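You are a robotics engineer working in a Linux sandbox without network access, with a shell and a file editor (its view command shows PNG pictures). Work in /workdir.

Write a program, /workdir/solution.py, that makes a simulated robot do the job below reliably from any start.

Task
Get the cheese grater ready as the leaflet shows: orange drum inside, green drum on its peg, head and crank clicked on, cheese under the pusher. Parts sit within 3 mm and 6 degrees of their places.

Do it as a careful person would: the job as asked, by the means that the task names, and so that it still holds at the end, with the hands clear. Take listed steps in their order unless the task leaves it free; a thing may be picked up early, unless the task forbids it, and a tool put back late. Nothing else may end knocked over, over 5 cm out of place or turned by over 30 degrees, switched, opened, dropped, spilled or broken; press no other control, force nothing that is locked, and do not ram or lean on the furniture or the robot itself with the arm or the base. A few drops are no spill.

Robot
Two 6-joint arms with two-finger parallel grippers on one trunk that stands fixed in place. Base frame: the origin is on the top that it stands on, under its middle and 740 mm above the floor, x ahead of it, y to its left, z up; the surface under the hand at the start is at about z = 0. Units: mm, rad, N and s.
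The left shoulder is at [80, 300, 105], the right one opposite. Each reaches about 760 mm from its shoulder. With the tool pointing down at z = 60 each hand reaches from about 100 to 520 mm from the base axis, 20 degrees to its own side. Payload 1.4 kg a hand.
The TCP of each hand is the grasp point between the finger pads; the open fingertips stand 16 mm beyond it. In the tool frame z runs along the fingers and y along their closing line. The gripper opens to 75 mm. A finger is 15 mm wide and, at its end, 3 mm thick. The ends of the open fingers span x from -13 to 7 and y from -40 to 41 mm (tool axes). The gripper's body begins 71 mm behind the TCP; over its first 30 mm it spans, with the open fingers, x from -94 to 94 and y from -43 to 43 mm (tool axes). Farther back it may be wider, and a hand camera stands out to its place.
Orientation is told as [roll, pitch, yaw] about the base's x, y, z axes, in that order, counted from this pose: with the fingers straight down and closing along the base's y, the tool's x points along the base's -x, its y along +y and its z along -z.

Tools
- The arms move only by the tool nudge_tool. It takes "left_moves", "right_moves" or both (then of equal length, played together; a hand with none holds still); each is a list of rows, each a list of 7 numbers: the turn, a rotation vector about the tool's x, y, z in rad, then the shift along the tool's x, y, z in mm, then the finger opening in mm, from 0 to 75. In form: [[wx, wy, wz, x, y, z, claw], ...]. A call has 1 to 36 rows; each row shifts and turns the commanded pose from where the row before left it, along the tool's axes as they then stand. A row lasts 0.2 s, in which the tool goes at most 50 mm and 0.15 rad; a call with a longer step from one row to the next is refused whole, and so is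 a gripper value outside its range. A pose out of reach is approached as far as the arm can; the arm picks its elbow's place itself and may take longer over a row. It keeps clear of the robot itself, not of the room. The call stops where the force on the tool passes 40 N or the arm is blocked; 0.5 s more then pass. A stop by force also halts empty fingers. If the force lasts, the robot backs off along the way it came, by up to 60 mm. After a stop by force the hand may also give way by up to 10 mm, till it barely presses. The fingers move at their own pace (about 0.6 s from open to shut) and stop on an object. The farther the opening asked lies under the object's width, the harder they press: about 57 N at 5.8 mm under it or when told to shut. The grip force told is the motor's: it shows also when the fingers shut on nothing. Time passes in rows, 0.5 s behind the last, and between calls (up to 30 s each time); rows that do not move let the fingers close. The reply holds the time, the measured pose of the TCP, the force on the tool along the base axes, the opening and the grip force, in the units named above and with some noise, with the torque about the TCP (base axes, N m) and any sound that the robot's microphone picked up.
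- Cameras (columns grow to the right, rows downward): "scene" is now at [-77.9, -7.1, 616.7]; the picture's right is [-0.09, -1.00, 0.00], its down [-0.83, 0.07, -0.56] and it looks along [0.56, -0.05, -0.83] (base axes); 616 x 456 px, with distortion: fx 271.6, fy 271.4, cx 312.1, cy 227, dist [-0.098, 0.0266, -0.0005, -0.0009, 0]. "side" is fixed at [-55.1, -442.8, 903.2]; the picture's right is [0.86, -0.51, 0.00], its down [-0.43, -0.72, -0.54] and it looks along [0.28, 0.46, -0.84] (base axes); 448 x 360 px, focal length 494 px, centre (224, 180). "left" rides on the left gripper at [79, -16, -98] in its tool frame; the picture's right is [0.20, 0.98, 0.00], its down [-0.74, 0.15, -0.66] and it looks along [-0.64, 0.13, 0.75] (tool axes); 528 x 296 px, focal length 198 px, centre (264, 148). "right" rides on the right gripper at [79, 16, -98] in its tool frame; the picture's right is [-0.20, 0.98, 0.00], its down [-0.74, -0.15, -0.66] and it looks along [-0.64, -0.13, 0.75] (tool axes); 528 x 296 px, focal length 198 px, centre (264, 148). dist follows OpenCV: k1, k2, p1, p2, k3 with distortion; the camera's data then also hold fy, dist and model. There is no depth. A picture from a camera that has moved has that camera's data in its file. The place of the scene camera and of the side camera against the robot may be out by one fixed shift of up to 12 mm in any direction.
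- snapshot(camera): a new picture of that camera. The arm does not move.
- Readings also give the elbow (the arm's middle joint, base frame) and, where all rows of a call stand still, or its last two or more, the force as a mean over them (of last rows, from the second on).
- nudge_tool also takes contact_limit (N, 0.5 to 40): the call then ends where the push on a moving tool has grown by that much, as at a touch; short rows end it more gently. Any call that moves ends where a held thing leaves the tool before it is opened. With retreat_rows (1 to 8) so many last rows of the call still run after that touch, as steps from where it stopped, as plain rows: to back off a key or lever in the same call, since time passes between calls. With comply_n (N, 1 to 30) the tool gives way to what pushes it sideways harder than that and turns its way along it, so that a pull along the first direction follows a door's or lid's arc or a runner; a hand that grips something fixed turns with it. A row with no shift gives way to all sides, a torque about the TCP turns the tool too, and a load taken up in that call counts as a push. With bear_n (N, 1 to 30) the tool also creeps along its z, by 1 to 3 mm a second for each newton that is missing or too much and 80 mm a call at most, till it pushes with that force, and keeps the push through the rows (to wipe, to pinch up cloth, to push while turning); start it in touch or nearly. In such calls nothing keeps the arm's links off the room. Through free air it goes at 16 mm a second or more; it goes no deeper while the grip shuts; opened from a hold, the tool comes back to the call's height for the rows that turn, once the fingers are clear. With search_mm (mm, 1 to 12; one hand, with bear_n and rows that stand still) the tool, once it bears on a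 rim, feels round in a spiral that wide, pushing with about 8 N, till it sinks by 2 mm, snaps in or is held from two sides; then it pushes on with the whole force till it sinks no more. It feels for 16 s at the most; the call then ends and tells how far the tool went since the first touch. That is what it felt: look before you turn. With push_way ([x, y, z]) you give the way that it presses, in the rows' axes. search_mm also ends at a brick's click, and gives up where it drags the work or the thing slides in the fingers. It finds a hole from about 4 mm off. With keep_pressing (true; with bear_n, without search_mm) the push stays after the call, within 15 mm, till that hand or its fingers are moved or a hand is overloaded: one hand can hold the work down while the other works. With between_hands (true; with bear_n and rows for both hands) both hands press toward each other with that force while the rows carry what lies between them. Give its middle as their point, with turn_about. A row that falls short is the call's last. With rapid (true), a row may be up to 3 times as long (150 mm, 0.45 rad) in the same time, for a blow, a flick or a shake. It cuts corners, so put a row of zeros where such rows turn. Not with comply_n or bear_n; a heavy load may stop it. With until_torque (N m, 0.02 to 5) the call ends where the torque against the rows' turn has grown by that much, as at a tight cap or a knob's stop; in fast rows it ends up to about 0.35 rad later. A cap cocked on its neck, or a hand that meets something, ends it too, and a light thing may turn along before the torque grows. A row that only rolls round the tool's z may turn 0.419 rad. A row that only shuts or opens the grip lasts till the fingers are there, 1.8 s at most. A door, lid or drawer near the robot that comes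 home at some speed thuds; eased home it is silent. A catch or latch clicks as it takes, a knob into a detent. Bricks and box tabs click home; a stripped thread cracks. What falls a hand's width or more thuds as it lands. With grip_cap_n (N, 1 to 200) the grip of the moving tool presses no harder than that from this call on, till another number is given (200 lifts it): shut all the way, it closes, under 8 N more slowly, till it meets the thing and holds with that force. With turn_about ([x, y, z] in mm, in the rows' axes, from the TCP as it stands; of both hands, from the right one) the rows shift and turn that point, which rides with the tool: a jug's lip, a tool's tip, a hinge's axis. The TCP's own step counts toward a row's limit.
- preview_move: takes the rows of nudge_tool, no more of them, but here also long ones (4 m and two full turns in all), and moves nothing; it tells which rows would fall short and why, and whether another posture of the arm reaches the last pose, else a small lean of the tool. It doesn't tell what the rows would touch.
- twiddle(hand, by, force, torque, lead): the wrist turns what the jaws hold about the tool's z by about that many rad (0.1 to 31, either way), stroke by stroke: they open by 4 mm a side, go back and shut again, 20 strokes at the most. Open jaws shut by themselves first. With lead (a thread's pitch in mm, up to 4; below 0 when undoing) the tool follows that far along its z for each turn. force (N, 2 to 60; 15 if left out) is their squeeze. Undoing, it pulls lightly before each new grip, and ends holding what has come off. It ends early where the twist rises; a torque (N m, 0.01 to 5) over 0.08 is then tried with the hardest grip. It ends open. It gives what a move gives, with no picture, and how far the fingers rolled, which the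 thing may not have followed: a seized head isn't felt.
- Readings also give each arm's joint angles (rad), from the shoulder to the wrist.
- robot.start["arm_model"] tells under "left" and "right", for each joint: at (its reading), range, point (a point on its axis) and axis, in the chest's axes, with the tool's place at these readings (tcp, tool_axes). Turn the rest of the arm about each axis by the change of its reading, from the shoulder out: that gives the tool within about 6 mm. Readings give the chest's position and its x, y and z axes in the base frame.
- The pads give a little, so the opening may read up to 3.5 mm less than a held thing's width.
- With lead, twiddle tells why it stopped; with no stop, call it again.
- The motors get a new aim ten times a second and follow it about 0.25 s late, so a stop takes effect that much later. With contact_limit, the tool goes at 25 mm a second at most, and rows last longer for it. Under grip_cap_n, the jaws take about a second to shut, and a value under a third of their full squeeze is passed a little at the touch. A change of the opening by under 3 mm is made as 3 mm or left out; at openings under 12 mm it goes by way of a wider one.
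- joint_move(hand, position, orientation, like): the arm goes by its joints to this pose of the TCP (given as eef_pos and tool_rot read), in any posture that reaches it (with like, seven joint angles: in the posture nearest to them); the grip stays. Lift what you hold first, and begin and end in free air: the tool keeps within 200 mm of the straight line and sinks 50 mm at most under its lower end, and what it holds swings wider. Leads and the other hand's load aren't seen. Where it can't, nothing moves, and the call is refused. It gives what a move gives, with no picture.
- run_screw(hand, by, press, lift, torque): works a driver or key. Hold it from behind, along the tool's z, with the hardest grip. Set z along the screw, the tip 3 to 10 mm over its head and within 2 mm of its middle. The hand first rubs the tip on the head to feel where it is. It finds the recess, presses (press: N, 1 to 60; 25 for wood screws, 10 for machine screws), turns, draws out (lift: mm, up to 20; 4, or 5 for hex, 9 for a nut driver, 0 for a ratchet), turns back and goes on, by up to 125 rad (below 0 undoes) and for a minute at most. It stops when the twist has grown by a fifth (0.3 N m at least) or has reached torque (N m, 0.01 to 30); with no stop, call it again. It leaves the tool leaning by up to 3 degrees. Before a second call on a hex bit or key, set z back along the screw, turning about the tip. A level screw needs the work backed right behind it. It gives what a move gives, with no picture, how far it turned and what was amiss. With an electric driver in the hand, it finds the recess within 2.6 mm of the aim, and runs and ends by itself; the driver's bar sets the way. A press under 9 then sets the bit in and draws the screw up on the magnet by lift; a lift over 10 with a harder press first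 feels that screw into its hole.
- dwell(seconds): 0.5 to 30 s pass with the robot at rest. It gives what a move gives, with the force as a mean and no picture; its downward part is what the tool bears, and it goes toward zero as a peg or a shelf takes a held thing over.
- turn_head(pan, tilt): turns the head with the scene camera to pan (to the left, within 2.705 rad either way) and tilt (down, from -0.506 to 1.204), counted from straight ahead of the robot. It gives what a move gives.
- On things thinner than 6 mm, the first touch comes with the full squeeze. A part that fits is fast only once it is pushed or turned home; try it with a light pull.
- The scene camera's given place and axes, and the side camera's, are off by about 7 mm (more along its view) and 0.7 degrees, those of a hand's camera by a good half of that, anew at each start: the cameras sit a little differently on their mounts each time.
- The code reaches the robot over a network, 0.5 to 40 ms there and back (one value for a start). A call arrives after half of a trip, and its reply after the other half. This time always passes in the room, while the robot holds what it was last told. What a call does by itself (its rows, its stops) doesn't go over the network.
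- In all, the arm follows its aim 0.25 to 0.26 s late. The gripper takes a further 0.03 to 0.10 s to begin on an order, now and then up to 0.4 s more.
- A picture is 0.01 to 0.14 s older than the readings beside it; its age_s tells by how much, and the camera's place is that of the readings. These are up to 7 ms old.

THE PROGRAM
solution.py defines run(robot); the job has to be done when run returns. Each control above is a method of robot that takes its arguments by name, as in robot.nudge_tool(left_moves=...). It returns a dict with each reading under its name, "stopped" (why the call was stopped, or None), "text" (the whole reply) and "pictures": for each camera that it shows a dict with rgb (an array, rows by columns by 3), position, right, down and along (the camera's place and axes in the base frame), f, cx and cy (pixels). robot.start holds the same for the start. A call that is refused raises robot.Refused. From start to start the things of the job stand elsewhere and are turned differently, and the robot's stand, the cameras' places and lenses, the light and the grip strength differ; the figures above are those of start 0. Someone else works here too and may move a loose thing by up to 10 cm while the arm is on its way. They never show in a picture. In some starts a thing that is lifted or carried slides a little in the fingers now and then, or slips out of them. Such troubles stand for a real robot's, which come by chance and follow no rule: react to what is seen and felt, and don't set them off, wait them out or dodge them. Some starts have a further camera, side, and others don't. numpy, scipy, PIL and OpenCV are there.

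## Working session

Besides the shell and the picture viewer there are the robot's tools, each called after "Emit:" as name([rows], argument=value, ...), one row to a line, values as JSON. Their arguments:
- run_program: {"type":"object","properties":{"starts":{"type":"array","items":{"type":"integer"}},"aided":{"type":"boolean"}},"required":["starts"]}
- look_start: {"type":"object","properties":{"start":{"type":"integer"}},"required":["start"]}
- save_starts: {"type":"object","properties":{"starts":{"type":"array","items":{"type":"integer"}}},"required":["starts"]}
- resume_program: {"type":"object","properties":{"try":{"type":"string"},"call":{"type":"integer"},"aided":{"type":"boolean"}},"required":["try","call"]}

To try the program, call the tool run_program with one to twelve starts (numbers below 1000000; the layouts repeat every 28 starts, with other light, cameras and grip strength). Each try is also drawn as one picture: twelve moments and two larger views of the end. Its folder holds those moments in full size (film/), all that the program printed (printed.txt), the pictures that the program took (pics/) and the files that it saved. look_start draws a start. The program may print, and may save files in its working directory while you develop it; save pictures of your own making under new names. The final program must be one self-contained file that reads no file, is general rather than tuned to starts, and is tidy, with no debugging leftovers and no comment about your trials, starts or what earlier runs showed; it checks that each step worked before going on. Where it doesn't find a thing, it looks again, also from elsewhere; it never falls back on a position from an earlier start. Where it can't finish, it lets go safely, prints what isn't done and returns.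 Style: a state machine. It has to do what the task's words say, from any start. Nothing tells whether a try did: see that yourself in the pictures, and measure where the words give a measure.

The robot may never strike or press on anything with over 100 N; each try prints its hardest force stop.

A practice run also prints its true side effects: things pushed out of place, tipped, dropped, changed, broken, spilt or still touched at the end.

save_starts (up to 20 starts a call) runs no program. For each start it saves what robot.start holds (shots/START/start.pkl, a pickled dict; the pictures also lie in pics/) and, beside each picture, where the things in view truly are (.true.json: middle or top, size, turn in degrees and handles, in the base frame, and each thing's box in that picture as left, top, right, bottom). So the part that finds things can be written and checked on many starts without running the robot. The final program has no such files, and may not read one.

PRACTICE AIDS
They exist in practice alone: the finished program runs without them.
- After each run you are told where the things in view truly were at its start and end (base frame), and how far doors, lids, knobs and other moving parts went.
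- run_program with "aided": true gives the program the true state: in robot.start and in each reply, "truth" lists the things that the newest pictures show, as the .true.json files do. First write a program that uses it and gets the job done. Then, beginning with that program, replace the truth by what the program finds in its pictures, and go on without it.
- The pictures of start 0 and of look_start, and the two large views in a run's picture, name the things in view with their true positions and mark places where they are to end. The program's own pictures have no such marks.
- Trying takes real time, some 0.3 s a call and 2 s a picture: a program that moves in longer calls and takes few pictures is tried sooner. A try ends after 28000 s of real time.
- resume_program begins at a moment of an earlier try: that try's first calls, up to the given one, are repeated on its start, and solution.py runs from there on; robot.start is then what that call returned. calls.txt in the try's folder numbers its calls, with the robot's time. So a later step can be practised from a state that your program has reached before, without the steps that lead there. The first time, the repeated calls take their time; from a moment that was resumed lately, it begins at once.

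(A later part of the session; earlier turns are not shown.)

```bash
cd /workdir; cat p/30_body* p/65_plans*
```

```text
# ---------------------------------------------------------------- driving the arms

STIFFNESS = np.array([80.0, 80, 80, 10, 10, 10])
FRICTION_LAG = np.array([0.004, 0.0095, 0.009, 0.0105, 0.009, 0.006])
FORCE_STEP = 2.0
Posture = namedtuple("Posture", "q way width torque")


class Trouble(Exception):
    """A step did not go as planned."""


class Stopped(Trouble):
    """The robot cut a move short."""


class NoWay(Trouble):
    """The planner sees no way to do something."""


class Arm:
    """One arm's readings, and what it has been told: joint angles, opening, and the force it is to exert."""

    def __init__(self, hand, reading):
        self.hand, self.way, self.trim = hand, np.zeros(6), np.zeros(6)
        self.force, self.force_now, self.force_at = np.zeros(3), np.zeros(3), np.zeros(3)
        self.read(reading)
        self.aim, self.goal, self.claw = self.q, self.q, min(OPEN, self.width)

    def read(self, reading):
        tool = shift(reading[self.hand + "_eef_pos"])
        tool[:3, :3] = Rotation.from_euler("xyz", reading[self.hand + "_tool_rot"]).as_matrix() @ TOOL_DOWN[:3, :3]
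        by_pose, by_joints = inverse(self.hand, tool), joints_from_reading(self.hand, reading[self.hand + "_joint angles"])
        self.q = by_joints + 0.7 * np.clip(by_pose - by_joints, -0.004, 0.004)
        self.width = reading[self.hand + "_grip_width"]

    def load(self, q):
        return joint_torques(self.hand, q, self.force_now, apply(forward(self.hand, q), self.force_at))

    def posture(self):
        return Posture(self.q, self.way, self.width, own_weight_torques(self.hand, self.q) - self.load(self.q))

    def row_to(self, before, q):
        """The row that brings the soft joints to q against friction and load."""
        self.goal, self.way = q, np.clip(self.way + (q - before) / 0.003, -1, 1)
        missing = self.force - self.force_now
        self.force_now = self.force_now + unit(missing) * min(norm(missing), FORCE_STEP)
        aim = q + self.way * FRICTION_LAG + self.load(q) / STIFFNESS + self.trim
        aim = np.clip(aim, JOINT_LOW + 0.012, JOINT_HIGH - 0.012)
        while True:
            step = to_step(inv(forward(self.hand, self.aim)) @ forward(self.hand, aim))
            if norm(step[:3]) < 0.149 and norm(step[3:]) < 49.5:
                self.aim = aim
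                return [*map(float, step), float(self.claw)]
            aim = aim + 0.1 * (self.aim - aim)


def paced(hand, corners, speed=1.0):
    """Joint angles, one set a row, along straight lines through the corners, starting and ending gently."""
    fine = np.vstack([np.linspace(a, b, 16)[:-1] for a, b in zip(corners, corners[1:])] + [corners[-1]])
    tools = forward(hand, fine)
    steps = to_step(inv(tools[:-1]) @ tools[1:])
    rows = np.max([norm(steps[:, :3]) / 0.125, norm(steps[:, 3:]) / 38, abs(np.diff(fine, axis=0)).max(1) / 0.18], axis=0)
    along = np.r_[0, np.cumsum(rows + 1e-9)] / speed
    n = int(along[-1] + 3) if along[-1] > 0.4 else 1
    pace = np.minimum(np.minimum(np.arange(1, n + 1), np.arange(n, 0, -1)), 3)
    marks = np.cumsum(pace) / pace.sum() * along[-1]
    return np.column_stack([np.interp(marks, along, column) for column in fine.T])


class Body:
    """The robot's controls."""

    def __init__(self, robot):
        self.robot, self.heard = robot, ""
        self.arms = {hand: Arm(hand, robot.start) for hand in HANDS}
        self.gains = {camera: balancing_gains(data["rgb"]) for camera, data in robot.start["pictures"].items()}
        self.fixed_cameras = [camera for camera in self.gains if camera not in HANDS]

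    def postures(self):
        return {hand: arm.posture() for hand, arm in self.arms.items()}

    def send(self, rows, **options):
        self.heard = ""
        try:
            reply = self.robot.nudge_tool(**{hand + "_moves": moves for hand, moves in rows.items()}, **options)
        except self.robot.Refused as refusal:
            raise Trouble(f"a move was refused: {refusal}") from None
        self.heard = str(reply.get("heard"))
        for hand, arm in self.arms.items():
            arm.read(reply)
            if reply["stopped"] or any(key.startswith(hand) and "reach" in key for key in reply):
                arm.aim = arm.q
        if reply["stopped"]:
            raise Stopped(reply["stopped"])

    def play(self, paths):
        """Runs the arms through their lists of joint angles together, while their forces build up, and rests for a row."""
        ramps = {hand: [arm.goal] * math.ceil(norm(arm.force - arm.force_now) / FORCE_STEP - 0.01) for hand, arm in self.arms.items()}
        n = max(map(len, [*paths.values(), *ramps.values()])) + 1
        paths = {hand: path for hand, path in {**ramps, **paths}.items() if len(path)}
        paths = {hand: np.vstack([self.arms[hand].q, path, *[path[-1]] * (n - len(path))]) for hand, path in paths.items()}
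        for first in range(0, n, 36):
            self.send({hand: [self.arms[hand].row_to(*path[k:k + 2]) for k in range(first, min(n, first + 36))]
                       for hand, path in paths.items()})

    def set_claw(self, hand, opening, squeeze=200):
        self.arms[hand].claw = float(opening)
        self.send({hand: [[0, 0, 0, 0, 0, 0, float(opening)]] * 3}, grip_cap_n=squeeze)

    def pictures(self, cameras):
        postures = self.postures()
        pictures = [Picture(camera, self.robot.snapshot(camera=camera)["pictures"][camera], self.gains[camera], postures)
                    for camera in cameras]
        for hand, arm in self.arms.items():
            arm.q = postures[hand].q
        return pictures


# ---------------------------------------------------------------- choosing hands, grips and resting places

STAND_OFF, LIFT, REGRASP_COST = 60.0, 45.0, 3.0
BACK = shift(0, 0, -STAND_OFF)

# One pick and place: the part's poses at both ends are the twins that go with the grip.
Move = namedtuple("Move", "name hand grip source target seated cost")


def shortfall(value, least, ample):
    """0 from ample upward, rising to 1 at the least that will do, and endless below that."""
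    return np.where(value < least, np.inf, np.clip((ample - value) / (ample - least), 0, 1) ** 2)


def place_of(world, name):
    return world.pose(SEATS[name].host) @ SEATS[name].pose


def way_out(name, T):
    """The direction in which a part at pose T leaves its seat."""
    return (T @ inv(SEATS[name].pose))[:3, :3] @ SEATS[name].out


def grip_costs(space, name, poses, seated=False, push=0.0, thorough=True):
    """For each pose of a part and each grip, the cost of taking or leaving it there, and the twin that is best for that."""
    shape, seat = SHAPES[name], SEATS[name]
    tools = poses[:, None, None] @ shape.twins[:, None] @ np.array([grip.pose for grip in shape.grips])
    costs = np.full(tools.shape[:3], np.inf)
    out = way_out(name, poses[0]) if seated else Z
    tools = shift(out * seat.short * seated) @ tools
    index = np.nonzero((tools[..., 2, 2] < 0.2) & (joint_room(space.joints(tools)) > 0.04))
    tools, openings = tools[index], np.array([grip.opening for grip in shape.grips])[index[2]]
    travel = seat.depth + seat.lead - seat.short if seated else LIFT
    q = space.joints(np.stack([tools, tools @ shift(0, 0, -STAND_OFF / 3), tools @ BACK,
                               shift(out * travel / 2) @ tools, shift(out * travel) @ tools]))
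    cost = 3 * shortfall(joint_room(q).min(0), 0.04, 0.25) + 2 * shortfall(q[..., 2].min(0), 0, 1.0)
    cost += np.array([grip.cost for grip in shape.grips])[index[2]] + 0.15 * abs(q[0, :, 5])
    balls = hand_balls(space.hand, openings)
    cost += shortfall((apply(tools, balls[..., :3])[..., 2] - balls[..., 3]).min(1), 0, 1)
    fit = np.flatnonzero(cost < np.inf)
    if thorough and len(fit):
        space = space.but(**{name: shift(out * seat.short * seated) @ poses[0]})
        close, widths = ("board", name, seated and seat.host), np.array([grip.width for grip in shape.grips])[index[2]]
        room = np.min([space.but(**{name: None}).clearance(q[0, fit], widths[fit], SHAPES),
                       *[space.clearance(each[fit], openings[fit], close) for each in q]], axis=0)
        cost[fit] += 6 * shortfall(room, 4, 28)
        for k in fit if push > 10 else ():
            tip = apply(poses[0], seat.tip)
            give = joint_torques(space.hand, q[0, k], -out * push, tip) / STIFFNESS
            cost[k] += 3 * shortfall(joint_room(q[0, k] + give), 0.02, 0.2) + 2 * norm(give)
            cost[k] += shortfall(-norm(cross(tools[k, :3, 3] - tip, out)), -25, -10)
    costs[index] = cost
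    return costs.min(1), costs.argmin(1)


def footprint(name, T):
    """Discs (x, y, 0, radius) that cover the outline of a thing as seen from above."""
    corners = cv2.convexHull(np.float32(apply(T, SHAPES[name].solid.vertices)[:, :2]))[:, 0]
    outline = np.vstack([np.linspace(a, b, int(norm(b - a) / 15) + 2) for a, b in zip(corners, np.roll(corners, 1, axis=0))])
    middle = (corners.min(0) + corners.max(0)) / 2
    return np.vstack([np.c_[outline, np.zeros((len(outline), 2))], (*middle, 0, norm(outline - middle).min())])


def resting_places(space, name, keep_clear):
    """Poses in which a part could be put down, on the roomiest flat spots that the arms reach well."""
    shape, board = SHAPES[name], space.things["board"]
    spots = grid(np.arange(170, 531, 15), np.arange(-570, 481, 15), [0])
    edge = Prism.beyond(*(abs(apply(inv(board), spots)) - SHAPES["board"].mesh.half).T[:2])
    spots[:, 2] = BOARD_TOP * (edge < 0)
    others = space.but(**{name: None, "board": None})
    taken = np.vstack([footprint(other, T) for other, T in others.things.items()] + [TRUNK_BALLS, *keep_clear]) * (1, 1, 0, 1)
    room = np.minimum(ball_gaps(spots * (1, 1, 0), taken), (space.walls - 50 - spots[:, :2]).min(1))
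    reach, places = np.array([norm(spots - base[:3, 3]) for base in BASE.values()]), []
    for rest in shape.rests:
        points = apply(rest, shape.mesh.vertices)
        radius, foot = norm(points[:, :2]).max(), norm(points[points[:, 2] < BOARD_TOP + 3, :2]).max()
        costs = shortfall(room - radius, 12, 100) + shortfall(abs(edge) - foot, 6, 50) / 5 + abs(reach - 370).min(0) / 300
        costs += shortfall(-edge, -170, -90)
        turns = list(distinct(shape, all_round(12) @ rest, 5, 0.01))
        for k in range(10):
            best = (costs + (k % 2) * reach.max(0) / 200).argmin()
            if costs[best] < np.inf:
                places += [shift(spots[best]) @ T for T in turns]
                costs[norm(spots - spots[best]) < 70] = np.inf
    return np.array(places).reshape(-1, 4, 4)


def standing_out(world, name):
    """How far a part's leading point is aside of its way into the seat, and how far it still has to go."""
    place = place_of(world, name)
    offset, out = apply(SHAPES[name].twin_near(world.pose(name), place) - place, SEATS[name].tip), way_out(name, place)
    return offset - out * (offset @ out), offset @ out


def in_seat(world, name, margin=0.0):
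    """Whether a part sticks in its seat, all the way or not, or stands within a margin before it."""
    if not world.local.keys() >= {name, SEATS[name].host}:
        return False
    (aside, out), angle = standing_out(world, name), SHAPES[name].mismatch(world.pose(name), place_of(world, name))[1]
    return norm(aside) < 9 + margin and abs(out) < SEATS[name].depth + 3 * margin and angle < 0.25


def plan_move(world, name, shunned, stand_plan=None):
    """The first move of the cheapest chain that brings a part to its seat or, with a plan for the stand, out of its way."""
    shape = SHAPES[name]
    spaces = [Space(world, hand, PARKED * MIRROR[OTHER[hand]]) for hand in HANDS]
    stuck, seat = in_seat(world, name), place_of(world, name)
    source = shape.twin_near(world.pose(name), seat)
    keep_clear = stand_plan.keep_clear if stand_plan else []
    if stand_plan:
        seat = stand_plan.move.target @ (SEATS["head"].pose if SEATS[name].host == "head" else SAME) @ SEATS[name].pose
    poses = np.vstack([[source, seat], resting_places(spaces[0], name, keep_clear)])

    def rate(rows, **how):
        rated = [grip_costs(space, name, poses[rows], **how) for space in spaces]
        costs[rows], twins[rows] = (np.hstack(both) for both in zip(*rated))

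    costs, twins = np.full((len(poses), 2 * len(shape.grips)), np.inf), np.zeros((len(poses), 2 * len(shape.grips)), int)
    rate([0], seated=stuck)
    rate([1], seated=True, push=SEATS[name].push, thorough=not stand_plan)
    for hand, grip in shunned:
        alike = [norm(to_step(inv(grip.pose) @ each.pose) / spread(0.3, 15)) < 1 for each in shape.grips]
        costs[0].reshape(2, -1)[HANDS.index(hand), alike] += 3
    if keep_clear or (costs[0] + costs[1]).min() > costs[0].min() + costs[1].min() + REGRASP_COST:
        for rows in np.array_split(np.arange(2, len(poses)), 10):
            rate(rows, thorough=False)
    goals, rated = np.where(np.arange(len(poses)) == 1, 0, np.inf), {0, 1}
    if stand_plan:
        goals = np.r_[np.inf, np.inf, np.minimum((costs[2:] + costs[1]).min(1), 2 * REGRASP_COST)]
    while True:
        chain, total = cheapest_chain(costs, goals)
        if total == np.inf:
            raise NoWay(f"no way to grip and place the {name}")
        fresh = {row for _, row in chain} - rated
        if not fresh:
            break
        for row in fresh:
            rate([row])
        rated |= fresh
    column, row = chain[0]
    hand, grip = divmod(column, len(shape.grips))
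    ends = [poses[end] @ shape.twins[twins[end, column]] for end in (0, row)]
    return Move(name, HANDS[hand], shape.grips[grip], *ends, row == 1, total)


def cheapest_chain(costs, goals):
    """Grips (columns) and poses (rows) that lead from the first row to a goal in at most three moves, and their cost."""
    layers = [goals]
    for _ in range(2):
        onward = (costs + (costs + layers[-1][:, None]).min(0)).min(1) + REGRASP_COST
        layers.append(np.minimum(goals, np.r_[np.inf, np.inf, onward[2:]]))
    chain, totals, row = [], [], 0
    for remaining in layers[::-1]:
        options = costs[row] + costs + remaining[:, None]
        row, column = np.unravel_index(options.argmin(), options.shape)
        chain.append((column, row))
        totals.append(options.min())
        if goals[row] == remaining[row]:
            return chain, totals[0]


def plan_brace(world, name, hand):
    """A grip by which a hand can hold a seated part against a push."""
    shape, seat = SHAPES[name], place_of(world, name)
    space = Space(world, hand, PARKED * MIRROR[OTHER[hand]])
    (costs,), (twins,) = grip_costs(space, name, seat[None], seated=True, push=SEATS["crank"].push)
    if costs.min() == np.inf:
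        raise NoWay(f"no way to hold the {name}")
    return Move(name, hand, shape.grips[costs.argmin()], *[seat @ shape.twins[twins[costs.argmin()]]] * 2, True, costs.min())


def plan_view(world, hand, point, along, busy):
    """Joint angles from which a free hand sees a point from the side, across the directions `along`, or None.

    `busy` lists the postures that the other arm will take meanwhile.
    """
    space, rng, n = Space(world, hand), np.random.default_rng(0), 6000
    for q in busy:
        space.avoid_other(world, q)
    cameras = np.tile(SAME, (n, 1, 1))
    cameras[:, :3, :3] = Rotation.random(n, rng).as_matrix()
    cameras = shift(point) @ cameras @ shift(-rng.uniform((-0.25, -0.35, 1), (0.25, 0, 1), (n, 3)) * rng.uniform(150, 320, (n, 1)))
    q = space.joints(cameras @ inv(CAMERA[hand]))
    q, rays = q[joint_room(q) > 0.1], cameras[joint_room(q) > 0.1, :3, 3] - point
    sight = point + unit(rays)[:, None] * np.linspace(65, norm(rays), 10).T[..., None]
    blocked = np.minimum(space.gaps(sight, 0), ball_gaps(sight, space.balls)).min(1)
    costs = (norm(rays) / 200 + 1.5 * ((unit(rays) @ np.transpose(along)) ** 2).sum(1) + shortfall(blocked, 0, 30)
             + shortfall(space.clearance(q, OPEN), 22, 45) + shortfall(q[:, 2], 0.5, 1.0))
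    return q[costs.argmin()] if np.isfinite(costs).any() else None


# ---------------------------------------------------------------- where the stand should be

StandPlan = namedtuple("StandPlan", "move track blockers keep_clear")
BEST_SITE, SITE_LEEWAY, STAND_LIFT = np.array([310, 0, -103 * DEG]), np.array([80, 65, 12 * DEG]), 30.0


def site_cost(world, T):
    """How ill a pose of the stand suits the arms, which work on the head from both ends. It must be level on the board."""
    corners = apply(inv(world.pose("board")) @ T, rectangle(190, 170, 0))
    if (abs(corners[:, :2]) > SHAPES["board"].mesh.half[:2]).any() or abs(corners[:, 2] - BOARD_TOP).max() > 7:
        return np.inf
    return norm((np.r_[T[:2, 3], heading(T)] - BEST_SITE) / SITE_LEEWAY) ** 2


def stand_tracks(world):
    """Ways over the table from where the stand is to sites that suit, each with the cost of its site."""
    now, t = world.pose("stand"), np.linspace(0, 1, 19)
    for x, y, yaw in BEST_SITE + SITE_LEEWAY * grid(np.linspace(-1, 0.8, 10), np.linspace(-1.2, 0.8, 6), (-0.7, 0, 0.7)):
        site = shift(x, y, BOARD_TOP) @ turn("z", yaw)
        cost = max(site_cost(world, shift(slip, 0, 0) @ site) for slip in (-12, 12))
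        for early, late in ((0, 1), (0.5, 1), (0, 0.5)) if cost < 2.2 else ():
            turned, moved = np.interp(t, (early, late), (0, 1)), np.interp(t, (1 - late, 1 - early), (0, 1))
            places = np.c_[now[:2, 3] + np.outer(moved, site[:2, 3] - now[:2, 3]), np.full(len(t), BOARD_TOP)]
            yield cost, shift(places) @ turn("z", heading(now) + turned * wrap(yaw - heading(now)))


def plan_stand(world):
    """How to carry the stand to a good site, and which parts have to make way first."""
    shape, options = SHAPES["stand"], []
    loose = sorted((name for name in SEATS if not in_seat(world, name)), key=lambda name: -SHAPES[name].mesh.radius)
    outlines = {name: footprint(name, world.pose(name)) for name in loose}
    outlines["fixed"] = np.vstack([TRUNK_BALLS[TRUNK_BALLS[:, 2] < 100], footprint("leaflet", world.pose("leaflet"))])
    for cost, track in stand_tracks(world):
        gaps = {name: np.array([shape.prisms[0].distance(T, balls[:, :3] * (1, 1, 0) + 20 * Z) - balls[:, 3] for T in track]).min(1)
                for name, balls in outlines.items()}
        blockers = [name for name, gap in gaps.items() if gap.min() < min(14, gap[0] - 1) or gap[-1] < 25]
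        if "fixed" not in blockers:
            cramped = sum(shortfall(gap[1:].min(), -50, 60) for name, gap in gaps.items() if name not in blockers)
            options.append((cost + cramped + 2 * len(blockers), len(options), track, blockers))
    plans = []
    for cost, _, track, blockers in sorted(options)[:12]:
        for hand in HANDS:
            space = Space(world, hand, PARKED * MIRROR[OTHER[hand]]).but(stand=None, **dict.fromkeys(blockers))
            for grip in shape.grips:
                ends = np.array([world.pose("stand"), track[-1]]) @ grip.pose
                q = np.vstack([space.joints(ends), space.joints(shift(0, 0, STAND_LIFT) @ track @ grip.pose),
                               space.joints_leaning(ends @ BACK)])
                if joint_room(q).min() > 0.04:
                    total = (cost + grip.cost + 3 * shortfall(joint_room(q).min(), 0.04, 0.25)
                             + 4 * shortfall(space.clearance(q, OPEN).min(), 4, 28))
                    swept = [np.c_[apply(T, rectangle(110, 90, 0)), np.full(4, 62)] for T in track[::2]]
                    swept.append(np.c_[apply(track[-1], ball_row((-150, -35, 0), (130, -35, 0), 4)), np.full(4, 60)])
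                    plans.append(StandPlan(Move("stand", hand, grip, world.pose("stand"), track[-1], False, total), track, blockers, swept))
    if not any(plan.move.cost < np.inf for plan in plans):
        raise NoWay("no way to move the stand")
    return min(plans, key=lambda plan: plan.move.cost)
```

```bash
cd /workdir; cat p/00_head*; sed -n '150,355p' p/20_shapes*
```

```text
"""Sets up the rotary cheese grater with two arms.

The parts' shapes are fitted to the camera pictures, together with the arms' own errors. A planner picks hands, grips and
paths, and a state machine works through the leaflet's steps, looking at the result of each before it goes on.
Units are mm, rad and N; a pose is a 4 x 4 matrix.
"""

import math
from collections import namedtuple
from contextlib import suppress
from copy import copy, deepcopy
from functools import lru_cache
from itertools import islice

import cv2
import numpy as np
from scipy import ndimage
from scipy.sparse.csgraph import dijkstra
from scipy.spatial.transform import Rotation

FINGER_BALLS = finger_balls()
PALM_BALLS = np.vstack([np.c_[grid((-78, -44, -10), (-30, 0, 30), (-85,)), np.full(9, 19)],
                        ball_row((-44, 0, -120, 38), (-44, 0, -180, 38), 3)])
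ARM_BALLS = {1: np.vstack([(0, -12, 5, 42), (0, 12, 5, 42), ball_row((0, 0, 60, 42), (0, 0, 200, 42), 4), (0, 0, 258, 52)]),
             2: np.vstack([ball_row((70, 0, 60, 38), (240, 0, 60, 42), 5), (15, 0, 52, 52)]),
             3: np.array([(40, 0, -38, 38), (66, 0, -70, 44)], float)}
TRUNK_BALLS = np.vstack([(0, 0, 20, 66), (0, 0, 60, 62), ball_row((-8, 0, 110, 32), (-170, 0, 560, 32), 12),
                         *[(60, 300 * s, z, 48) for s in (1, -1) for z in (15, 55)]])
ARM_FOOT = Prism(88, 218, 0, 65)


def hand_balls(hand, opening):
    """Balls (x, y, z, radius) that cover the gripper and its camera, in the tool's frame, for one or many openings."""
    camera = ball_row((0, 0, -128, 18), (*apply(CAMERA[hand], (0, 0, -10)), 21), 4)
    balls = np.vstack([FINGER_BALLS, FINGER_BALLS * (1, -1, 1, 1), PALM_BALLS, camera])
    sides = np.repeat([0.5, -0.5, 0], [len(FINGER_BALLS), len(FINGER_BALLS), len(PALM_BALLS) + len(camera)])
    return balls + np.multiply.outer(opening, np.outer(sides, (0, 1, 0, 0)))


def robot_balls(hand, q, in_tool):
    """Centres and radii of the balls that cover an arm; those of the upper arm come first, those in the tool last."""
    frames = link_frames(hand, q)
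    groups = {**ARM_BALLS, 5: in_tool}
    return (np.concatenate([apply(frames[link], balls[..., :3]) for link, balls in groups.items()], axis=-2),
            np.concatenate([balls[(0,) * (balls.ndim - 2)][:, 3] for balls in groups.values()]))


# ---------------------------------------------------------------- the grater's parts

Grip = namedtuple("Grip", "pose width opening cost")


def grips(point, closing, width, tilts, way=-Z, pad=6.0, gap=11.0, cost=0.0):
    """Tool poses that pinch a part at a point: coming along `way`, tilted about the closing line, either way round."""
    found = []
    for y in (unit(closing), -unit(closing)):
        T = shift(point)
        T[:3, :3] = np.column_stack([unit(cross(y, way)), y, cross(unit(cross(y, way)), y)])
        found += [Grip(T @ turn("y", tilt * DEG) @ shift(0, 0, -pad), width, min(OPEN, width + 2 * gap),
                       cost + 0.4 * min(1, (tilt / 90) ** 2)) for tilt in tilts]
    return found


class Shape:
    """A part as cameras and planner know it: its twins (turns that leave it the same), rests and grips."""

    def __init__(self, mesh, prisms, twins=SAME[None], rests=(SAME,), holds=(), weight=0.0, solid=None, squeeze=200):
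        self.mesh, self.solid, self.prisms, self.twins, self.weight = mesh, solid or mesh, prisms, twins, weight
        self.squeeze = squeeze
        self.round = len(twins) > 4 and np.allclose(twins[:, 2, 2], 1)
        self.rests = [self.laid(R) for R in rests]
        self.points = self.spread(np.vstack([mesh.vertices, mesh.surface_samples(300)[0]]), 48)
        self.grips = []
        for grip in filter(self.fits, holds):
            if all(abs(twins @ grip.pose - other.pose).max((1, 2)).min() > 0.01 for other in self.grips):
                self.grips.append(grip)

    def laid(self, R):
        """The part turned by R, its middle over the origin and its lowest point on z = 0."""
        return shift(*-apply(R, self.mesh.centre)[:2], -apply(R, self.mesh.vertices)[:, 2].min()) @ R

    def spread(self, points, n):
        chosen, gaps = [], norm(points - self.mesh.centre)
        for _ in range(n):
            chosen.append(points[gaps.argmax()])
            gaps = np.minimum(gaps, norm(points - chosen[-1]))
        return np.array(chosen)

    def fits(self, grip):
        balls = hand_balls("left", grip.opening)
        return (self.distance(SAME, apply(grip.pose, balls[:, :3])) - balls[:, 3]).min() > 3

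    def distance(self, T, points):
        return np.min([prism.distance(T, points) for prism in self.prisms], axis=0)

    def twin_near(self, T, other):
        """Of the poses that look the same as T, the one nearest to another pose."""
        if self.round:
            D = inv(T) @ other
            return T @ turn("z", math.atan2(D[1, 0] - D[0, 1], D[0, 0] + D[1, 1]))
        twins = T @ self.twins
        return twins[(twins[:, :3, :3] * other[:3, :3]).sum((1, 2)).argmax()]

    def mismatch(self, T, other):
        """How far the middle is off and by what angle the part is turned."""
        return (norm(apply(T, self.mesh.centre) - apply(other, self.mesh.centre)),
                norm(to_step(inv(self.twin_near(T, other)) @ other)[:3]))


BOARD_TOP, PLATE_TOP, POST_TOP, HOPPER_TOP = 12.0, 17.5, 85.4, 141.0
POST, PEG, RING = shift(40.1, -35.3, 0), shift(35.2, 53.1, 0), shift(-48.3, -35.4, 0)
HOPPER, BARREL = shift(7.2, 0, 0), shift(0, 0, 59.2) @ turn("y", math.pi / 2)


def stand_shape():
    mesh = Mesh(stack([(200, 180, 0), (200, 180, PLATE_TOP - 2), (196, 176, PLATE_TOP)], RED, corner=25),
                lathe([(29.6, PLATE_TOP + 0.05), (24.1, POST_TOP)], RED, POST),
                stack([(29.5, 17.6, POST_TOP + 0.05), (29.5, 17.6, 108)], WHITE, POST),
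                lathe([(22.5, PLATE_TOP + 0.05), (22.5, 32.5), (18.5, 40.5)], WHITE, PEG))
    prisms = [Prism(200, 180, 0, PLATE_TOP + 2, corner=25), cylinder(27.5, 0, POST_TOP, POST, taper=-0.081),
              Prism(30, 18, POST_TOP, 108, POST), cylinder(22.5, 0, 40.5, PEG)]
    holds = [grip for off in np.arange(-75, 91, 15) * DEG
             for grip in grips(apply(POST, 72 * Z), apply(turn("z", off), POST[:3, 3]), 51, [0], gap=12, cost=12 * math.sin(off) ** 2)]
    return Shape(mesh, prisms, holds=holds, weight=13.0)


def head_shape():
    def saddle(length, width, z=None, side=1):
        ys = np.linspace(-width / 2, width / 2, 7)
        return np.array([(7.2 + s * length / 2, s * y, 59.2 + side * math.sqrt(31.8 ** 2 - y * y) if z is None else z)
                         for s in (1, -1) for y in ys])

    hopper = [saddle(51.1, 44.9), saddle(51.1, 44.9, HOPPER_TOP), saddle(46.1, 39.9, HOPPER_TOP), saddle(46.1, 39.9)]
    foot = [saddle(44, 33.7, 0), saddle(44, 33.7, side=-1), saddle(31, 19, side=-1), saddle(31, 19, 0)]
    barrel = [(8.3, 43), (8.3, 38), (27.9, 38), (27.9, -40), (30, -43), (32, -43), (32, 43), (8.3, 43)]
    mesh = Mesh((hopper + hopper[:1], RED), (foot + foot[:1], RED), lathe(barrel, RED, BARREL))
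    prisms = [Prism(44, 34, 0, 40, HOPPER), cylinder(32, -43, 43, BARREL), Prism(51.1, 44.9, 80, HOPPER_TOP, HOPPER, wall=2.5)]
    tilts = range(-100, 101, 10)
    holds = grips((7.2, 0, 120), Y, 44.9, tilts, pad=2) + grips((7.2, 0, 120), X, 51.1, tilts, pad=2)
    holds += grips((7.2, 0, 104), Y, 44.9, (-110, -90, -70, 70, 90, 110), cost=1)
    holds += grips((7.2, 0, 14), Y, 33.7, (-150, -130, -110, -90, -70, 70, 90, 110, 130, 150), cost=1)
    holds += [grip for s in (1, -1) for grip in grips((25 * s, 0, 59.2), Y, 64, range(-60, 61, 20), -s * X, cost=2)]
    holds += grips((7.2, 0, 12), X, 44, (-150, -130, -110, 110, 130, 150), cost=1)
    rests = [SAME, turn("y", 90 * DEG), turn("y", -90 * DEG), turn("x", 87 * DEG), turn("x", -87 * DEG), turn("x", math.pi)]
    return Shape(mesh, prisms, rests=rests, holds=holds, weight=1.5)


def drum_shape(colour):
    profile = [(23.4, 85), (23.4, 15.5), (23.4, 0), (29, 0), (29, 15.5), (27.2, 15.5), (27.2, 90.2), (27.3, 92.6), (7.8, 92.6), (7.8, 105.5)]
    mesh = Mesh(lathe(profile, [GREY] + [colour] * 4 + [GREY] + [colour] * 3),
                lathe([(5.7, 105.55), (5.7, 119.6), (4.3, 121)], WHITE, n=12))
    tilts = range(-100, 101, 10)
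    holds = grips((0, 0, 76), Y, 54.4, tilts) + grips((0, 0, 55), Y, 54.4, tilts)
    if colour == ORANGE:
        holds += grips((0, 0, 3), Y, 58, (-65, -58, -52, -45, 45, 52, 58, 65), Z, pad=8, cost=0.3)
    return Shape(mesh, [cylinder(28.5, 0, 92.6), cylinder(7.8, 92.6, 121)], all_round(24), [SAME, turn("x", 91 * DEG)],
                 holds, weight=0.9)


def cup_shape():
    mesh = Mesh(lathe([(35.8, 0), (44.5, 58), (41.7, 58), (33, 3)], WHITE))
    prisms = [cylinder(40.2, 0, 58, taper=0.15, wall=3), cylinder(36, 0, 3)]
    holds = grips((41.2, 0, 45), (1, 0, -0.15), 4.5, range(-60, 61, 15), gap=13)
    return Shape(mesh, prisms, all_round(24), [SAME, turn("x", 81.4 * DEG), turn("x", math.pi)], holds, weight=0.5,
                 solid=Mesh(lathe([(35.8, 0), (44.5, 58)], WHITE)))


def pusher_shape():
    mesh = Mesh(stack([(42.8, 37.8, 0), (42.8, 37.8, 54.9), (52, 46, 54.9), (52, 46, 64)], WHITE))
    tilts = range(-100, 101, 10)
    holds = grips((0, 0, 59), Y, 46, tilts, pad=4) + grips((0, 0, 59), X, 52, tilts, pad=4)
    for y, width, way in ((X, 42.8, Y), (Y, 37.8, X), (Z, 64, Y)):
        holds += grips((0, 0, 32), y, width, range(-180, 180, 15), way, gap=7, cost=1)
    rests = [SAME, turn("x", 85.5 * DEG), turn("y", 85 * DEG), turn("x", math.pi)]
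    return Shape(mesh, [Prism(43, 38, 0, 55), Prism(52, 46, 55, 64)], all_round(2), rests, holds, weight=0.5)


def crank_shape():
    knob = shift(65.3, 0, 0)
    mesh = Mesh(lathe([(13, 0), (13, 19.3)], WHITE, n=24), stack([(66, 16.9, 0), (66, 16.9, 6.9)], WHITE, shift(42, 0, 0)),
                lathe([(7.8, 6.95), (10.8, 12), (10.8, 41), (7.8, 46)], RED, knob, 16))
    prisms = [cylinder(13, 0, 19.3), Prism(75, 17, 0, 7, shift(37.5, 0, 0)), cylinder(11, 0, 46, knob)]
    holds = [grip for T in all_round(12)[:6] for grip in grips((0, 0, 11.5), T[:3, 1], 26, range(-48, 49, 12), pad=9)]
    holds += [grip for y in (X, Y) for grip in grips((65.3, 0, 28), y, 21.6, range(-90, 91, 15), pad=9, cost=1.0)]
    return Shape(mesh, prisms, rests=[SAME, turn("x", 90 * DEG), turn("x", -90 * DEG)], holds=holds, weight=0.3)


def cheese_shape():
    twins = np.tile(SAME, (24, 1, 1))
    twins[:, :3, :3] = Rotation.create_group("O").as_matrix()
    return Shape(Mesh(stack([(36, 36, 0), (36, 36, 36)], YELLOW)), [Prism(36, 36, 0, 36)], about((0, 0, 18), twins),
                 holds=grips((0, 0, 31), Y, 36, range(-60, 61, 10), pad=10), weight=0.5, squeeze=3)


def leaflet_shape():
    slope = shift(0, -96, 2) @ turn("x", 60 * DEG) @ shift(0, 156, 0)
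    return Shape(Mesh(stack([(422, 313, -3), (422, 313, 0)], PAPER, slope)), [Prism(440, 330, -170, 8, slope)],
                 solid=Mesh(stack([(420, 190, 0), (420, 190, 1)], PAPER)))


def board_shape():
    rim = [(680, 240, 6), (720, 280, 6), (720, 280, BOARD_TOP), (680, 240, BOARD_TOP), (680, 240, 6)]
    return Shape(Mesh(stack([(720, 280, 0), (720, 280, BOARD_TOP)], BEECH)), [Prism(720, 280, -20, BOARD_TOP)], all_round(2),
                 solid=Mesh(stack(rim, BEECH)))


SHAPES = {"stand": stand_shape(), "green drum": drum_shape(GREEN), "board": board_shape(), "orange drum": drum_shape(ORANGE),
          "head": head_shape(), "cheese": cheese_shape(), "leaflet": leaflet_shape(), "cup": cup_shape(),
          "crank": crank_shape(), "pusher": pusher_shape()}
SCENERY = ("board", "leaflet")

# Where each part belongs, in the leaflet's order: on which part, its pose there, the way out (in that part's axes), its
# own point that goes in first, how far it slides in, from how much farther out it comes straight, how far short of its
# place it is let go, the push that seats it, and how well it has to be aimed.
Seat = namedtuple("Seat", "host pose out tip depth lead short push slack")
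SEATS = {"cup": Seat("stand", RING @ shift(0, 0, 18), Z, (0, 0, 0), 8, 25, 0, 3, 1.5),
         "green drum": Seat("stand", PEG @ shift(0, 0, 18), Z, (0, 0, 0), 23, 25, 0, 6, 1.5),
         "head": Seat("stand", POST @ shift(0, 0, POST_TOP) @ inv(HOPPER), Z, (7.2, 0, 0), 23, 25, 0, 30, 1.0),
         "orange drum": Seat("head", BARREL @ shift(0, 0, -59), -X, (0, 0, 92.6), 77, 45, 0, 4, 1.5),
         "crank": Seat("head", BARREL @ shift(0, 0, 47.2), X, (0, 0, 0), 16, 25, 0, 28, 1.0),
         "cheese": Seat("head", HOPPER @ shift(0, 0, 84.5), Z, (0, 0, 0), 56.5, 25, 35, 0, 1.2),
         "pusher": Seat("head", HOPPER @ shift(0, 0, 120.5), Z, (0, 0, 0), 20.5, 25, 3, 0, 1.0)}
# The parts that click on, each with the part that has to be held against the push.
CLICK_ON = {"head": None, "crank": "orange drum"}
```

```bash
cd /workdir; cat p/40_pictures* p/45_world*
```

```text
# ---------------------------------------------------------------- pictures

# For each colour: the mean and the spread of its red-green and green-blue shares.
HUES = np.array([(.43, .045, .15, .04), (-.13, .24, .08, .09), (.28, .18, .07, .05), (.17, .24, .05, .06), (.03, .04, .035, .035),
                 (.07, .08, .06, .05), (.085, .09, .04, .035), (.08, .09, .04, .035), (.03, .04, .035, .035),
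                 (.02, .01, .05, .04)], np.float32)


def chroma(rgb):
    return (rgb[..., :2] - rgb[..., 1:]) / (rgb[..., :1] + rgb[..., 1:2] + rgb[..., 2:] + 15)


def likeness(shares, hue):
    gap = (shares - hue[..., :2]) / hue[..., 2:]
    return np.exp(-0.5 * (gap[..., 0] ** 2 + gap[..., 1] ** 2))


def balancing_gains(rgb):
    """Gains for a camera's three channels that give the wood in its picture the usual hue."""
    rgb = np.float32(rgb).reshape(-1, 3)
    wood = rgb[(likeness(chroma(rgb), HUES[WOOD]) > 0.35) & (rgb.sum(1) > 150)]
    if len(wood) < len(rgb) / 20:
        return np.ones(3, np.float32)
    return np.float32((0.427, 0.334, 0.239) / np.median(wood / wood.sum(1, keepdims=True), axis=0))


class Picture:
    """An undistorted, colour-balanced picture, with the camera's pose as read and the arms' postures at the time."""

    def __init__(self, camera, data, gains, postures):
        self.camera, self.postures, self.f = camera, postures, data["f"]
        self.centre = np.array([data["cx"], data["cy"]]) - 0.5
        self.lens = np.array([[self.f, 0, self.centre[0]], [0, self.f, self.centre[1]], [0, 0, 1]])
        self.rgb = np.float32(data["rgb"]) * gains
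        if "dist" in data:
            bent = self.lens + np.diag([0, data["fy"] - self.f, 0])
            self.rgb = cv2.undistort(self.rgb, bent, np.array(data["dist"], float), None, self.lens)
        self.size = np.array(self.rgb.shape[1::-1])
        self.given = shift(data["position"])
        self.given[:3, :3] = Rotation.from_matrix(np.column_stack([data["right"], data["down"], data["along"]])).as_matrix()
        if camera in HANDS:
            postures[camera] = postures[camera]._replace(q=inverse(camera, self.given @ inv(CAMERA[camera])))
        self.robot_depth, self.marked_from = None, SAME

    def pixels(self, points):
        return points[..., :2] / np.maximum(points[..., 2:], 1) * self.f + self.centre

    def paint(self, canvas, mesh, T, value, faces=True):
        """Fills the silhouette of a mesh whose pose in the camera's frame is T."""
        corners = apply(T, mesh.vertices)[mesh.faces[mesh.facing(inv(T)[:3, 3]) & faces]]
        for triangle in np.int32(self.pixels(corners[corners[..., 2].max(1) > 10]).round()):
            cv2.fillConvexPoly(canvas, triangle, value)

    def mark_robot(self, balls, radii, tool):
        """Notes for each pixel the depth from which the robot blocks the view; all is given in the camera's frame."""
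        depth = np.full(self.rgb.shape[:2], 1e4, np.float32)
        across = unit(cross(balls, Y))
        rims = circle(1, 0, 12)[:, :2] @ np.stack([across, cross(across, unit(balls))], 1) * radii[:, None, None]
        rims = np.int32(self.pixels(balls[:, None] + rims))
        for k in np.argsort(-balls[:, 2]):
            if balls[k, 2] > radii[k] / 2:
                cv2.fillConvexPoly(depth, rims[k], balls[k, 2])
        if self.camera in HANDS:
            self.paint(depth, gripper_mesh(self.postures[self.camera].width), tool, 140)
        self.robot_depth = cv2.erode(depth, np.ones((7, 7)))

    def shows(self, pixels, depth):
        u, v = np.clip(pixels.round(), 0, self.size - 1).astype(int).T
        return (depth > 10) & (pixels > 2).all(1) & (pixels < self.size - 3).all(1) & (depth < self.robot_depth[v, u])

    def colours_at(self, pixels):
        return cv2.remap(self.rgb, np.float32(pixels), None, cv2.INTER_LINEAR, borderMode=cv2.BORDER_REPLICATE)

    def colour_map(self, colour):
        """How much each pixel speaks for a colour. White and the board are told by their brightness too, and the leaflet
        by there being no wood to see where it stands."""
        shares, light = chroma(self.rgb), self.rgb.sum(-1)
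        alike, wood = likeness(shares, HUES[colour]), likeness(shares, HUES[WOOD]) > 0.55
        light /= np.percentile(np.r_[light[wood], 300], 90)
        special = {WHITE: np.clip(2 * alike ** 2 * np.clip(light / 0.3 - 1, 0, 1) - 0.2, 0, 1), WOOD: wood,
                   BEECH: wood * np.clip((light - 0.75) / 0.4, -1, 1), PAPER: np.where(wood, -2, alike)}
        return np.float32(special.get(colour, np.clip(2 * alike - 0.2, 0, 1)))

    def find_edges(self, pixels, normals, colours, outline, reach):
        """How far along each outward normal the likeliest edge of that colour lies, and how clear it is (0 to 1)."""
        steps = np.arange(-reach - 3, reach + 4)
        line = pixels[:, None] + normals[:, None] * steps[:, None]
        profile = sum(self.colours_at(line + aside * normals[:, None, ::-1] * (1, -1)) for aside in (-1, 0, 1)) / 3
        shares, light = chroma(profile), np.log(profile.sum(-1) + 30)
        contrast = np.hypot(light[:, 4:-2] - light[:, 2:-4], 4 * norm(shares[:, 4:-2] - shares[:, 2:-4]))
        slope = norm(profile[:, 2:] - profile[:, :-2])
        alike = likeness(shares, HUES[colours, None])
        merit = contrast / (contrast + 0.25) * (slope[:, 2:-2] >= slope[:, 1:-3]) * (slope[:, 2:-2] > slope[:, 3:-1])
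        merit *= (0.1 + np.sqrt(alike[:, 1:-5])) * np.where(outline[:, None], 1.2 - 0.7 * alike[:, 5:-1], 1)
        i, k = np.arange(len(pixels)), (merit * np.exp(-(steps[3:-3] / reach) ** 2)).argmax(1)
        a, b, c = slope[i, k + 1], slope[i, k + 2], slope[i, k + 3]
        offset = steps[k + 3] + np.clip((a - c) / (2 * (a - 2 * b + c) - 1e-6), -0.5, 0.5)
        return offset, np.clip(2 * merit[i, k] - 0.1, 0, 1) * (contrast[i, k] > 0.08)


# ---------------------------------------------------------------- the estimate of where everything is

# What is unknown of each arm, six numbers apiece, with their spreads: the joints' zero points, their sag under torque,
# their play, what changes from posture to posture, and the poses of the arm's base and of its camera's mount.
ARM_ERRORS = {"zero": np.array([0.3, 0.3, 0.3, 2.6, 0.9, 2.4]) * DEG,
              "sag": np.array([0.02, 0.04, 0.04, 0.3, 0.3, 0.2]) * DEG,
              "play": np.full(6, 0.08 * DEG),
              "drift": np.array([0.08, 0.08, 0.08, 0.2, 0.2, 0.2]) * DEG,
              "base": np.array([0.25 * DEG, 0.3 * DEG, 0.1 * DEG, 10, 3.5, 2]),
              "mount": np.array([0.3 * DEG, 0.3 * DEG, 0.3 * DEG, 2.1, 2.1, 3.8])}
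USUAL_ERRORS = {"sag": np.array([0, 0, 0, 0.2, 0.2, 0.2]) * DEG, "play": 0.13 * DEG, "base": (0, -0.85 * DEG, 0, 0, 0, 0)}
FIXED_CAMERA_ERRORS = np.array([0.6 * DEG, 0.6 * DEG, 0.6 * DEG, 7, 7, 9])
EDGE_BIAS = spread(0.25 * DEG, 0.15)
CREEP, JOLT, SLIP = spread(0.1 * DEG, 0.1), spread(4 * DEG, 4), np.array([0, 1.5 * DEG, 0, 1, 0, 1])
SURE_FIT, FAIR_FIT, POOR_FIT = 0.78, 0.5, 0.38

Score = namedtuple("Score", "count share")
Thing = namedtuple("Thing", "mesh pose motion")
Match = namedtuple("Match", "weight pull count clear")


class World:
    """A Kalman filter over the errors of arms and cameras and over the parts' poses, fed with edges seen in pictures.

    A part's pose is kept against its parent: a hand, another part, or None for the table. A `motion` tells how a frame
    moves with each of the filter's numbers.
    """

    def __init__(self, fixed_cameras):
        spreads = {(hand, kind): value for hand in HANDS for kind, value in ARM_ERRORS.items()}
        spreads.update({camera: FIXED_CAMERA_ERRORS for camera in fixed_cameras}, **{name: np.zeros(6) for name in SHAPES})
        self.slots = {key: slice(6 * k, 6 * k + 6) for k, key in enumerate(spreads)}
        self.covariance = np.diag(np.concatenate(list(spreads.values())) ** 2)
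        self.errors = np.zeros(len(self.covariance))
        for hand in HANDS:
            for kind, value in USUAL_ERRORS.items():
                self.errors[self.slots[hand, kind]] = value
        self.accepted = self.errors.copy()
        self.local, self.lost, self.parent, self.postures, self.walls = {}, {}, {}, {}, np.full(2, np.inf)

    def error(self, *key):
        return self.errors[self.slots[key if len(key) > 1 else key[0]]]

    def motion(self, rows):
        motion = np.zeros((len(self.errors), 6))
        for key, value in rows.items():
            motion[self.slots[key]] = value
        return motion

    def base(self, hand):
        """What takes an arm's nominal frames to the true ones."""
        return about(BASE[hand][:3, 3], from_step(self.error(hand, "base")))

    def joint_errors(self, hand, posture):
        """How far the joints stand from their readings, and the share of each kind of error in that."""
        shares = {"zero": np.ones(6), "drift": np.ones(6), "sag": posture.torque,
                  "play": np.clip(posture.torque / 0.1 - posture.way, -1, 1)}
        return sum(share * self.error(hand, kind) for kind, share in shares.items()), shares

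    def frame(self, key, postures):
        """Pose and motion of a hand's tool or of a part."""
        if key is None:
            return SAME, self.motion({})
        if key in HANDS:
            off, shares = self.joint_errors(key, postures[key])
            q = postures[key].q + off
            axes = joint_twists(key, q)
            rows = {(key, kind): share[:, None] * axes for kind, share in shares.items()}
            return self.base(key) @ forward(key, q), self.motion({(key, "base"): twists(BASE[key]), **rows})
        above, motion = self.frame(self.parent[key], postures)
        centre = SHAPES[key].mesh.centre
        T = above @ self.local[key] @ about(centre, from_step(self.error(key)))
        return T, motion + self.motion({key: twists(T @ shift(centre))})

    def pose(self, key):
        return self.frame(key, self.postures)[0]

    def carrier(self, name):
        """The hand that carries a part, if any."""
        return self.carrier(self.parent[name]) if name in self.local else name

    def camera(self, picture):
        if picture.camera in HANDS:
            tool, motion = self.frame(picture.camera, picture.postures)
            key, mount = (picture.camera, "mount"), tool @ CAMERA[picture.camera]
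        else:
            key, mount, motion = picture.camera, picture.given, 0
        return mount @ from_step(self.error(key)), motion + self.motion({key: twists(mount)})

    def family(self, name):
        """A part and all that sit on it."""
        return [name] + [each for child in self.parent if self.parent[child] == name for each in self.family(child)]

    def put(self, name, T, doubt):
        """Sets a part, with what sat on it, on the table anew, forgetting all that was known of its pose."""
        slot = self.slots[name]
        self.local.update({each: self.lost.pop(each) for each in self.family(name) if each in self.lost})
        self.local[name], self.parent[name] = T, None
        self.errors[slot] = self.accepted[slot] = self.covariance[slot] = self.covariance[:, slot] = 0
        self.loosen(name, doubt)

    def forget(self, name):
        """Takes a part and what sits on it out of the world, noting where it was."""
        if name in self.local:
            self.attach(name, None)
            self.lost.update({each: self.local.pop(each) for each in self.family(name)})

    def loosen(self, name, doubt):
        self.covariance[self.slots[name], self.slots[name]] += np.diag(doubt ** 2)

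    def shake(self, name, doubt, slip):
        """Allows for a part having moved and, if it is held, having slid and swivelled between the fingers."""
        self.loosen(name, doubt)
        if self.parent[name] in HANDS:
            own = twists(self.pose(name) @ shift(SHAPES[name].mesh.centre))
            ways = slip * SLIP[:, None] * twists(self.pose(self.parent[name])) @ inv(own)
            self.covariance[self.slots[name], self.slots[name]] += ways.T @ ways

    def jolt(self, name):
        self.shake(name, JOLT, 4)
        if self.carrier(name):
            self.loosen((self.carrier(name), "drift"), 3 * ARM_ERRORS["drift"])

    def attach(self, name, parent):
        """Leaves a part where it is, but from now on it moves with another parent."""
        T, motion = self.frame(name, self.postures)
        above, carried = self.frame(parent, self.postures)
        slot, change = self.slots[name], np.eye(len(self.errors))
        change[slot] = ((motion - carried) @ inv(motion[slot])).T
        self.local[name], self.parent[name] = inv(above) @ T, parent
        self.errors[slot] = self.accepted[slot] = 0
        self.covariance = change @ self.covariance @ change.T

    def follow(self, postures):
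        """Takes note that the arms have moved."""
        for hand, old in self.postures.items():
            slot, kept = self.slots[hand, "drift"], math.exp(-norm(postures[hand].q - old.q) / 0.4)
            self.errors[slot] = self.accepted[slot] = self.errors[slot] * kept
            self.covariance[slot] *= kept
            self.covariance[:, slot] *= kept
            self.loosen((hand, "drift"), ARM_ERRORS["drift"] * math.sqrt(1 - kept ** 2))
            self.loosen((hand, "drift"), ARM_ERRORS["sag"] * (postures[hand].torque - old.torque) * kept)
        self.postures = postures

    def mark_robot(self, picture):
        to_camera, balls, radii = inv(self.camera(picture)[0]), [], []
        if norm(to_step(to_camera @ picture.marked_from) / spread(0.005, 2)) < 1:
            return
        picture.marked_from = inv(to_camera)
        for hand, posture in picture.postures.items():
            in_tool = PALM_BALLS[:0] if hand == picture.camera else hand_balls(hand, posture.width)
            centres, sizes = robot_balls(hand, posture.q + self.joint_errors(hand, posture)[0], in_tool)
            balls.append(apply(to_camera @ self.base(hand), centres))
            radii.append(sizes)
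        tool = self.frame(picture.camera if picture.camera in HANDS else None, picture.postures)[0]
        picture.mark_robot(np.vstack([*balls, apply(to_camera, TRUNK_BALLS[:, :3])]),
                           np.concatenate([*radii, TRUNK_BALLS[:, 3]]), to_camera @ tool)

    def things(self, picture):
        things = {name: Thing(SHAPES[name].mesh, *self.frame(name, picture.postures)) for name in self.local}
        things.update({hand: Thing(gripper_mesh(picture.postures[hand].width), *self.frame(hand, picture.postures))
                       for hand in HANDS})
        return things

    def visible_edges(self, picture, names):
        """For each named thing in view, the edge samples that nothing hides."""
        self.mark_robot(picture)
        camera, things, found = self.camera(picture)[0], self.things(picture), {}
        for name in names:
            mesh, T = things[name].mesh, inv(camera) @ things[name].pose
            if apply(T, mesh.centre)[2] < -mesh.radius:
                continue
            points, ways, faces, outline = mesh.edge_samples(inv(T)[:3, 3], (3 if mesh.radius < 200 else 6) / picture.f)
            seen = apply(T, points)
            keep = picture.shows(picture.pixels(seen), seen[:, 2] - (25 if name in HANDS else 0))
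            if name in HANDS:
                keep &= outline & (points[:, 2] > -50)
            for other in things.values():
                if keep.any():
                    back = inv(other.pose) @ camera
                    keep[keep] = ~other.mesh.hides(back[:3, 3], apply(back, seen[keep]))
            if keep.sum() >= 8:
                found[name] = points[keep], ways[keep], mesh.colours[faces[keep]], outline[keep]
        return found

    def match(self, picture, camera, name, edges, narrowing):
        """Looks for a thing's edges near where they should be: what that says of the filter's numbers."""
        points, ways, colours, outline = edges
        pose, motion = self.frame(name, picture.postures)
        middle = points.mean(0)
        motion = (motion - camera[1]) @ inv(twists(pose @ shift(middle)))
        T = inv(camera[0]) @ pose
        seen = apply(T, points)
        pixels, depth = picture.pixels(seen), np.maximum(seen[:, 2:], 10)
        normals = unit(picture.pixels(apply(T, points + 0.1 * ways)) - pixels)[:, ::-1] * (-1, 1)
        slopes = np.c_[normals, -(normals * seen[:, :2] / depth).sum(1)] * picture.f / depth @ T[:3, :3]
        slopes = np.c_[cross(points - middle, slopes), slopes]
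        unsure = math.sqrt((slopes @ (motion.T @ self.covariance @ motion) * slopes).sum(1).mean() + 0.1)
        reach = max(3, round(min(3 * unsure, 30) * narrowing))
        offsets, clear = picture.find_edges(pixels, normals, colours, outline, reach)
        if name not in HANDS:
            clear *= picture.shows(pixels + normals * offsets[:, None], depth[:, 0])
        scale = reach / 4
        weights = clear / (scale ** 2 + offsets ** 2) / 4
        weight = slopes.T @ (slopes * weights[:, None])
        trust = motion @ inv(np.eye(6) + weight * (EDGE_BIAS * max(1, depth.mean() / 130)) ** 2)
        return Match(trust @ weight @ motion.T, trust @ (slopes.T @ (weights * offsets)), len(points),
                     (np.minimum(2 * clear, 1) * (abs(offsets) < 1.3)).sum())

    def fit(self, pictures, names, rounds=7, first=1.0):
        """Moves the estimate till the named things' edges lie on those in the pictures.

        Returns the weight of that evidence, and for each thing its count of edge samples and the share that was found.
        """
        for k in range(rounds):
            if k % 3 == 0:
                views = [self.visible_edges(picture, names) for picture in pictures]
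            weight, pull, tally = np.zeros_like(self.covariance), 0, {name: np.zeros(2) for name in names}
            for picture, view in zip(pictures, views):
                camera = self.camera(picture)
                for name, edges in view.items():
                    match = self.match(picture, camera, name, edges, first * (0.1 / first) ** (k / (rounds - 2)))
                    weight, pull = weight + match.weight, pull + match.pull
                    tally[name] += match.count, match.clear
            pull = pull + weight @ (self.errors - self.accepted)
            self.errors = self.accepted + self.covariance @ np.linalg.solve(np.eye(len(pull)) + weight @ self.covariance, pull)
        return weight, {name: Score(count, clear / (count + 5)) for name, (count, clear) in tally.items()}

    def accept(self, weight):
        """Keeps the last fit."""
        covariance = self.covariance @ inv(np.eye(len(weight)) + weight @ self.covariance)
        self.covariance, self.accepted = (covariance + covariance.T) / 2, self.errors.copy()

    def reject(self):
        self.errors = self.accepted.copy()

    def update(self, pictures, watched):
        """Takes in new pictures, allowing for a jolt to the watched parts; returns each thing's count and share of edges."""
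        names = [*HANDS, *(name for name in self.local if name != "leaflet")]
        for name in self.local.keys() - SCENERY:
            self.shake(name, CREEP, 0.3)
        trial = deepcopy(self)
        scores = self.fit(pictures, names)[1]
        for name in watched:
            trial.jolt(name)
        for name, score in trial.fit(pictures, names, 9)[1].items() if watched else ():
            if name in watched and score.share > scores[name].share + 0.8 / math.sqrt(score.count + 1):
                self.jolt(name)
                self.errors[self.slots[name]], scores[name] = trial.error(name), score
        self.accept(self.fit(pictures, [name for name in names if scores[name].share > POOR_FIT], 4, first=0.2)[0])
        return scores
```

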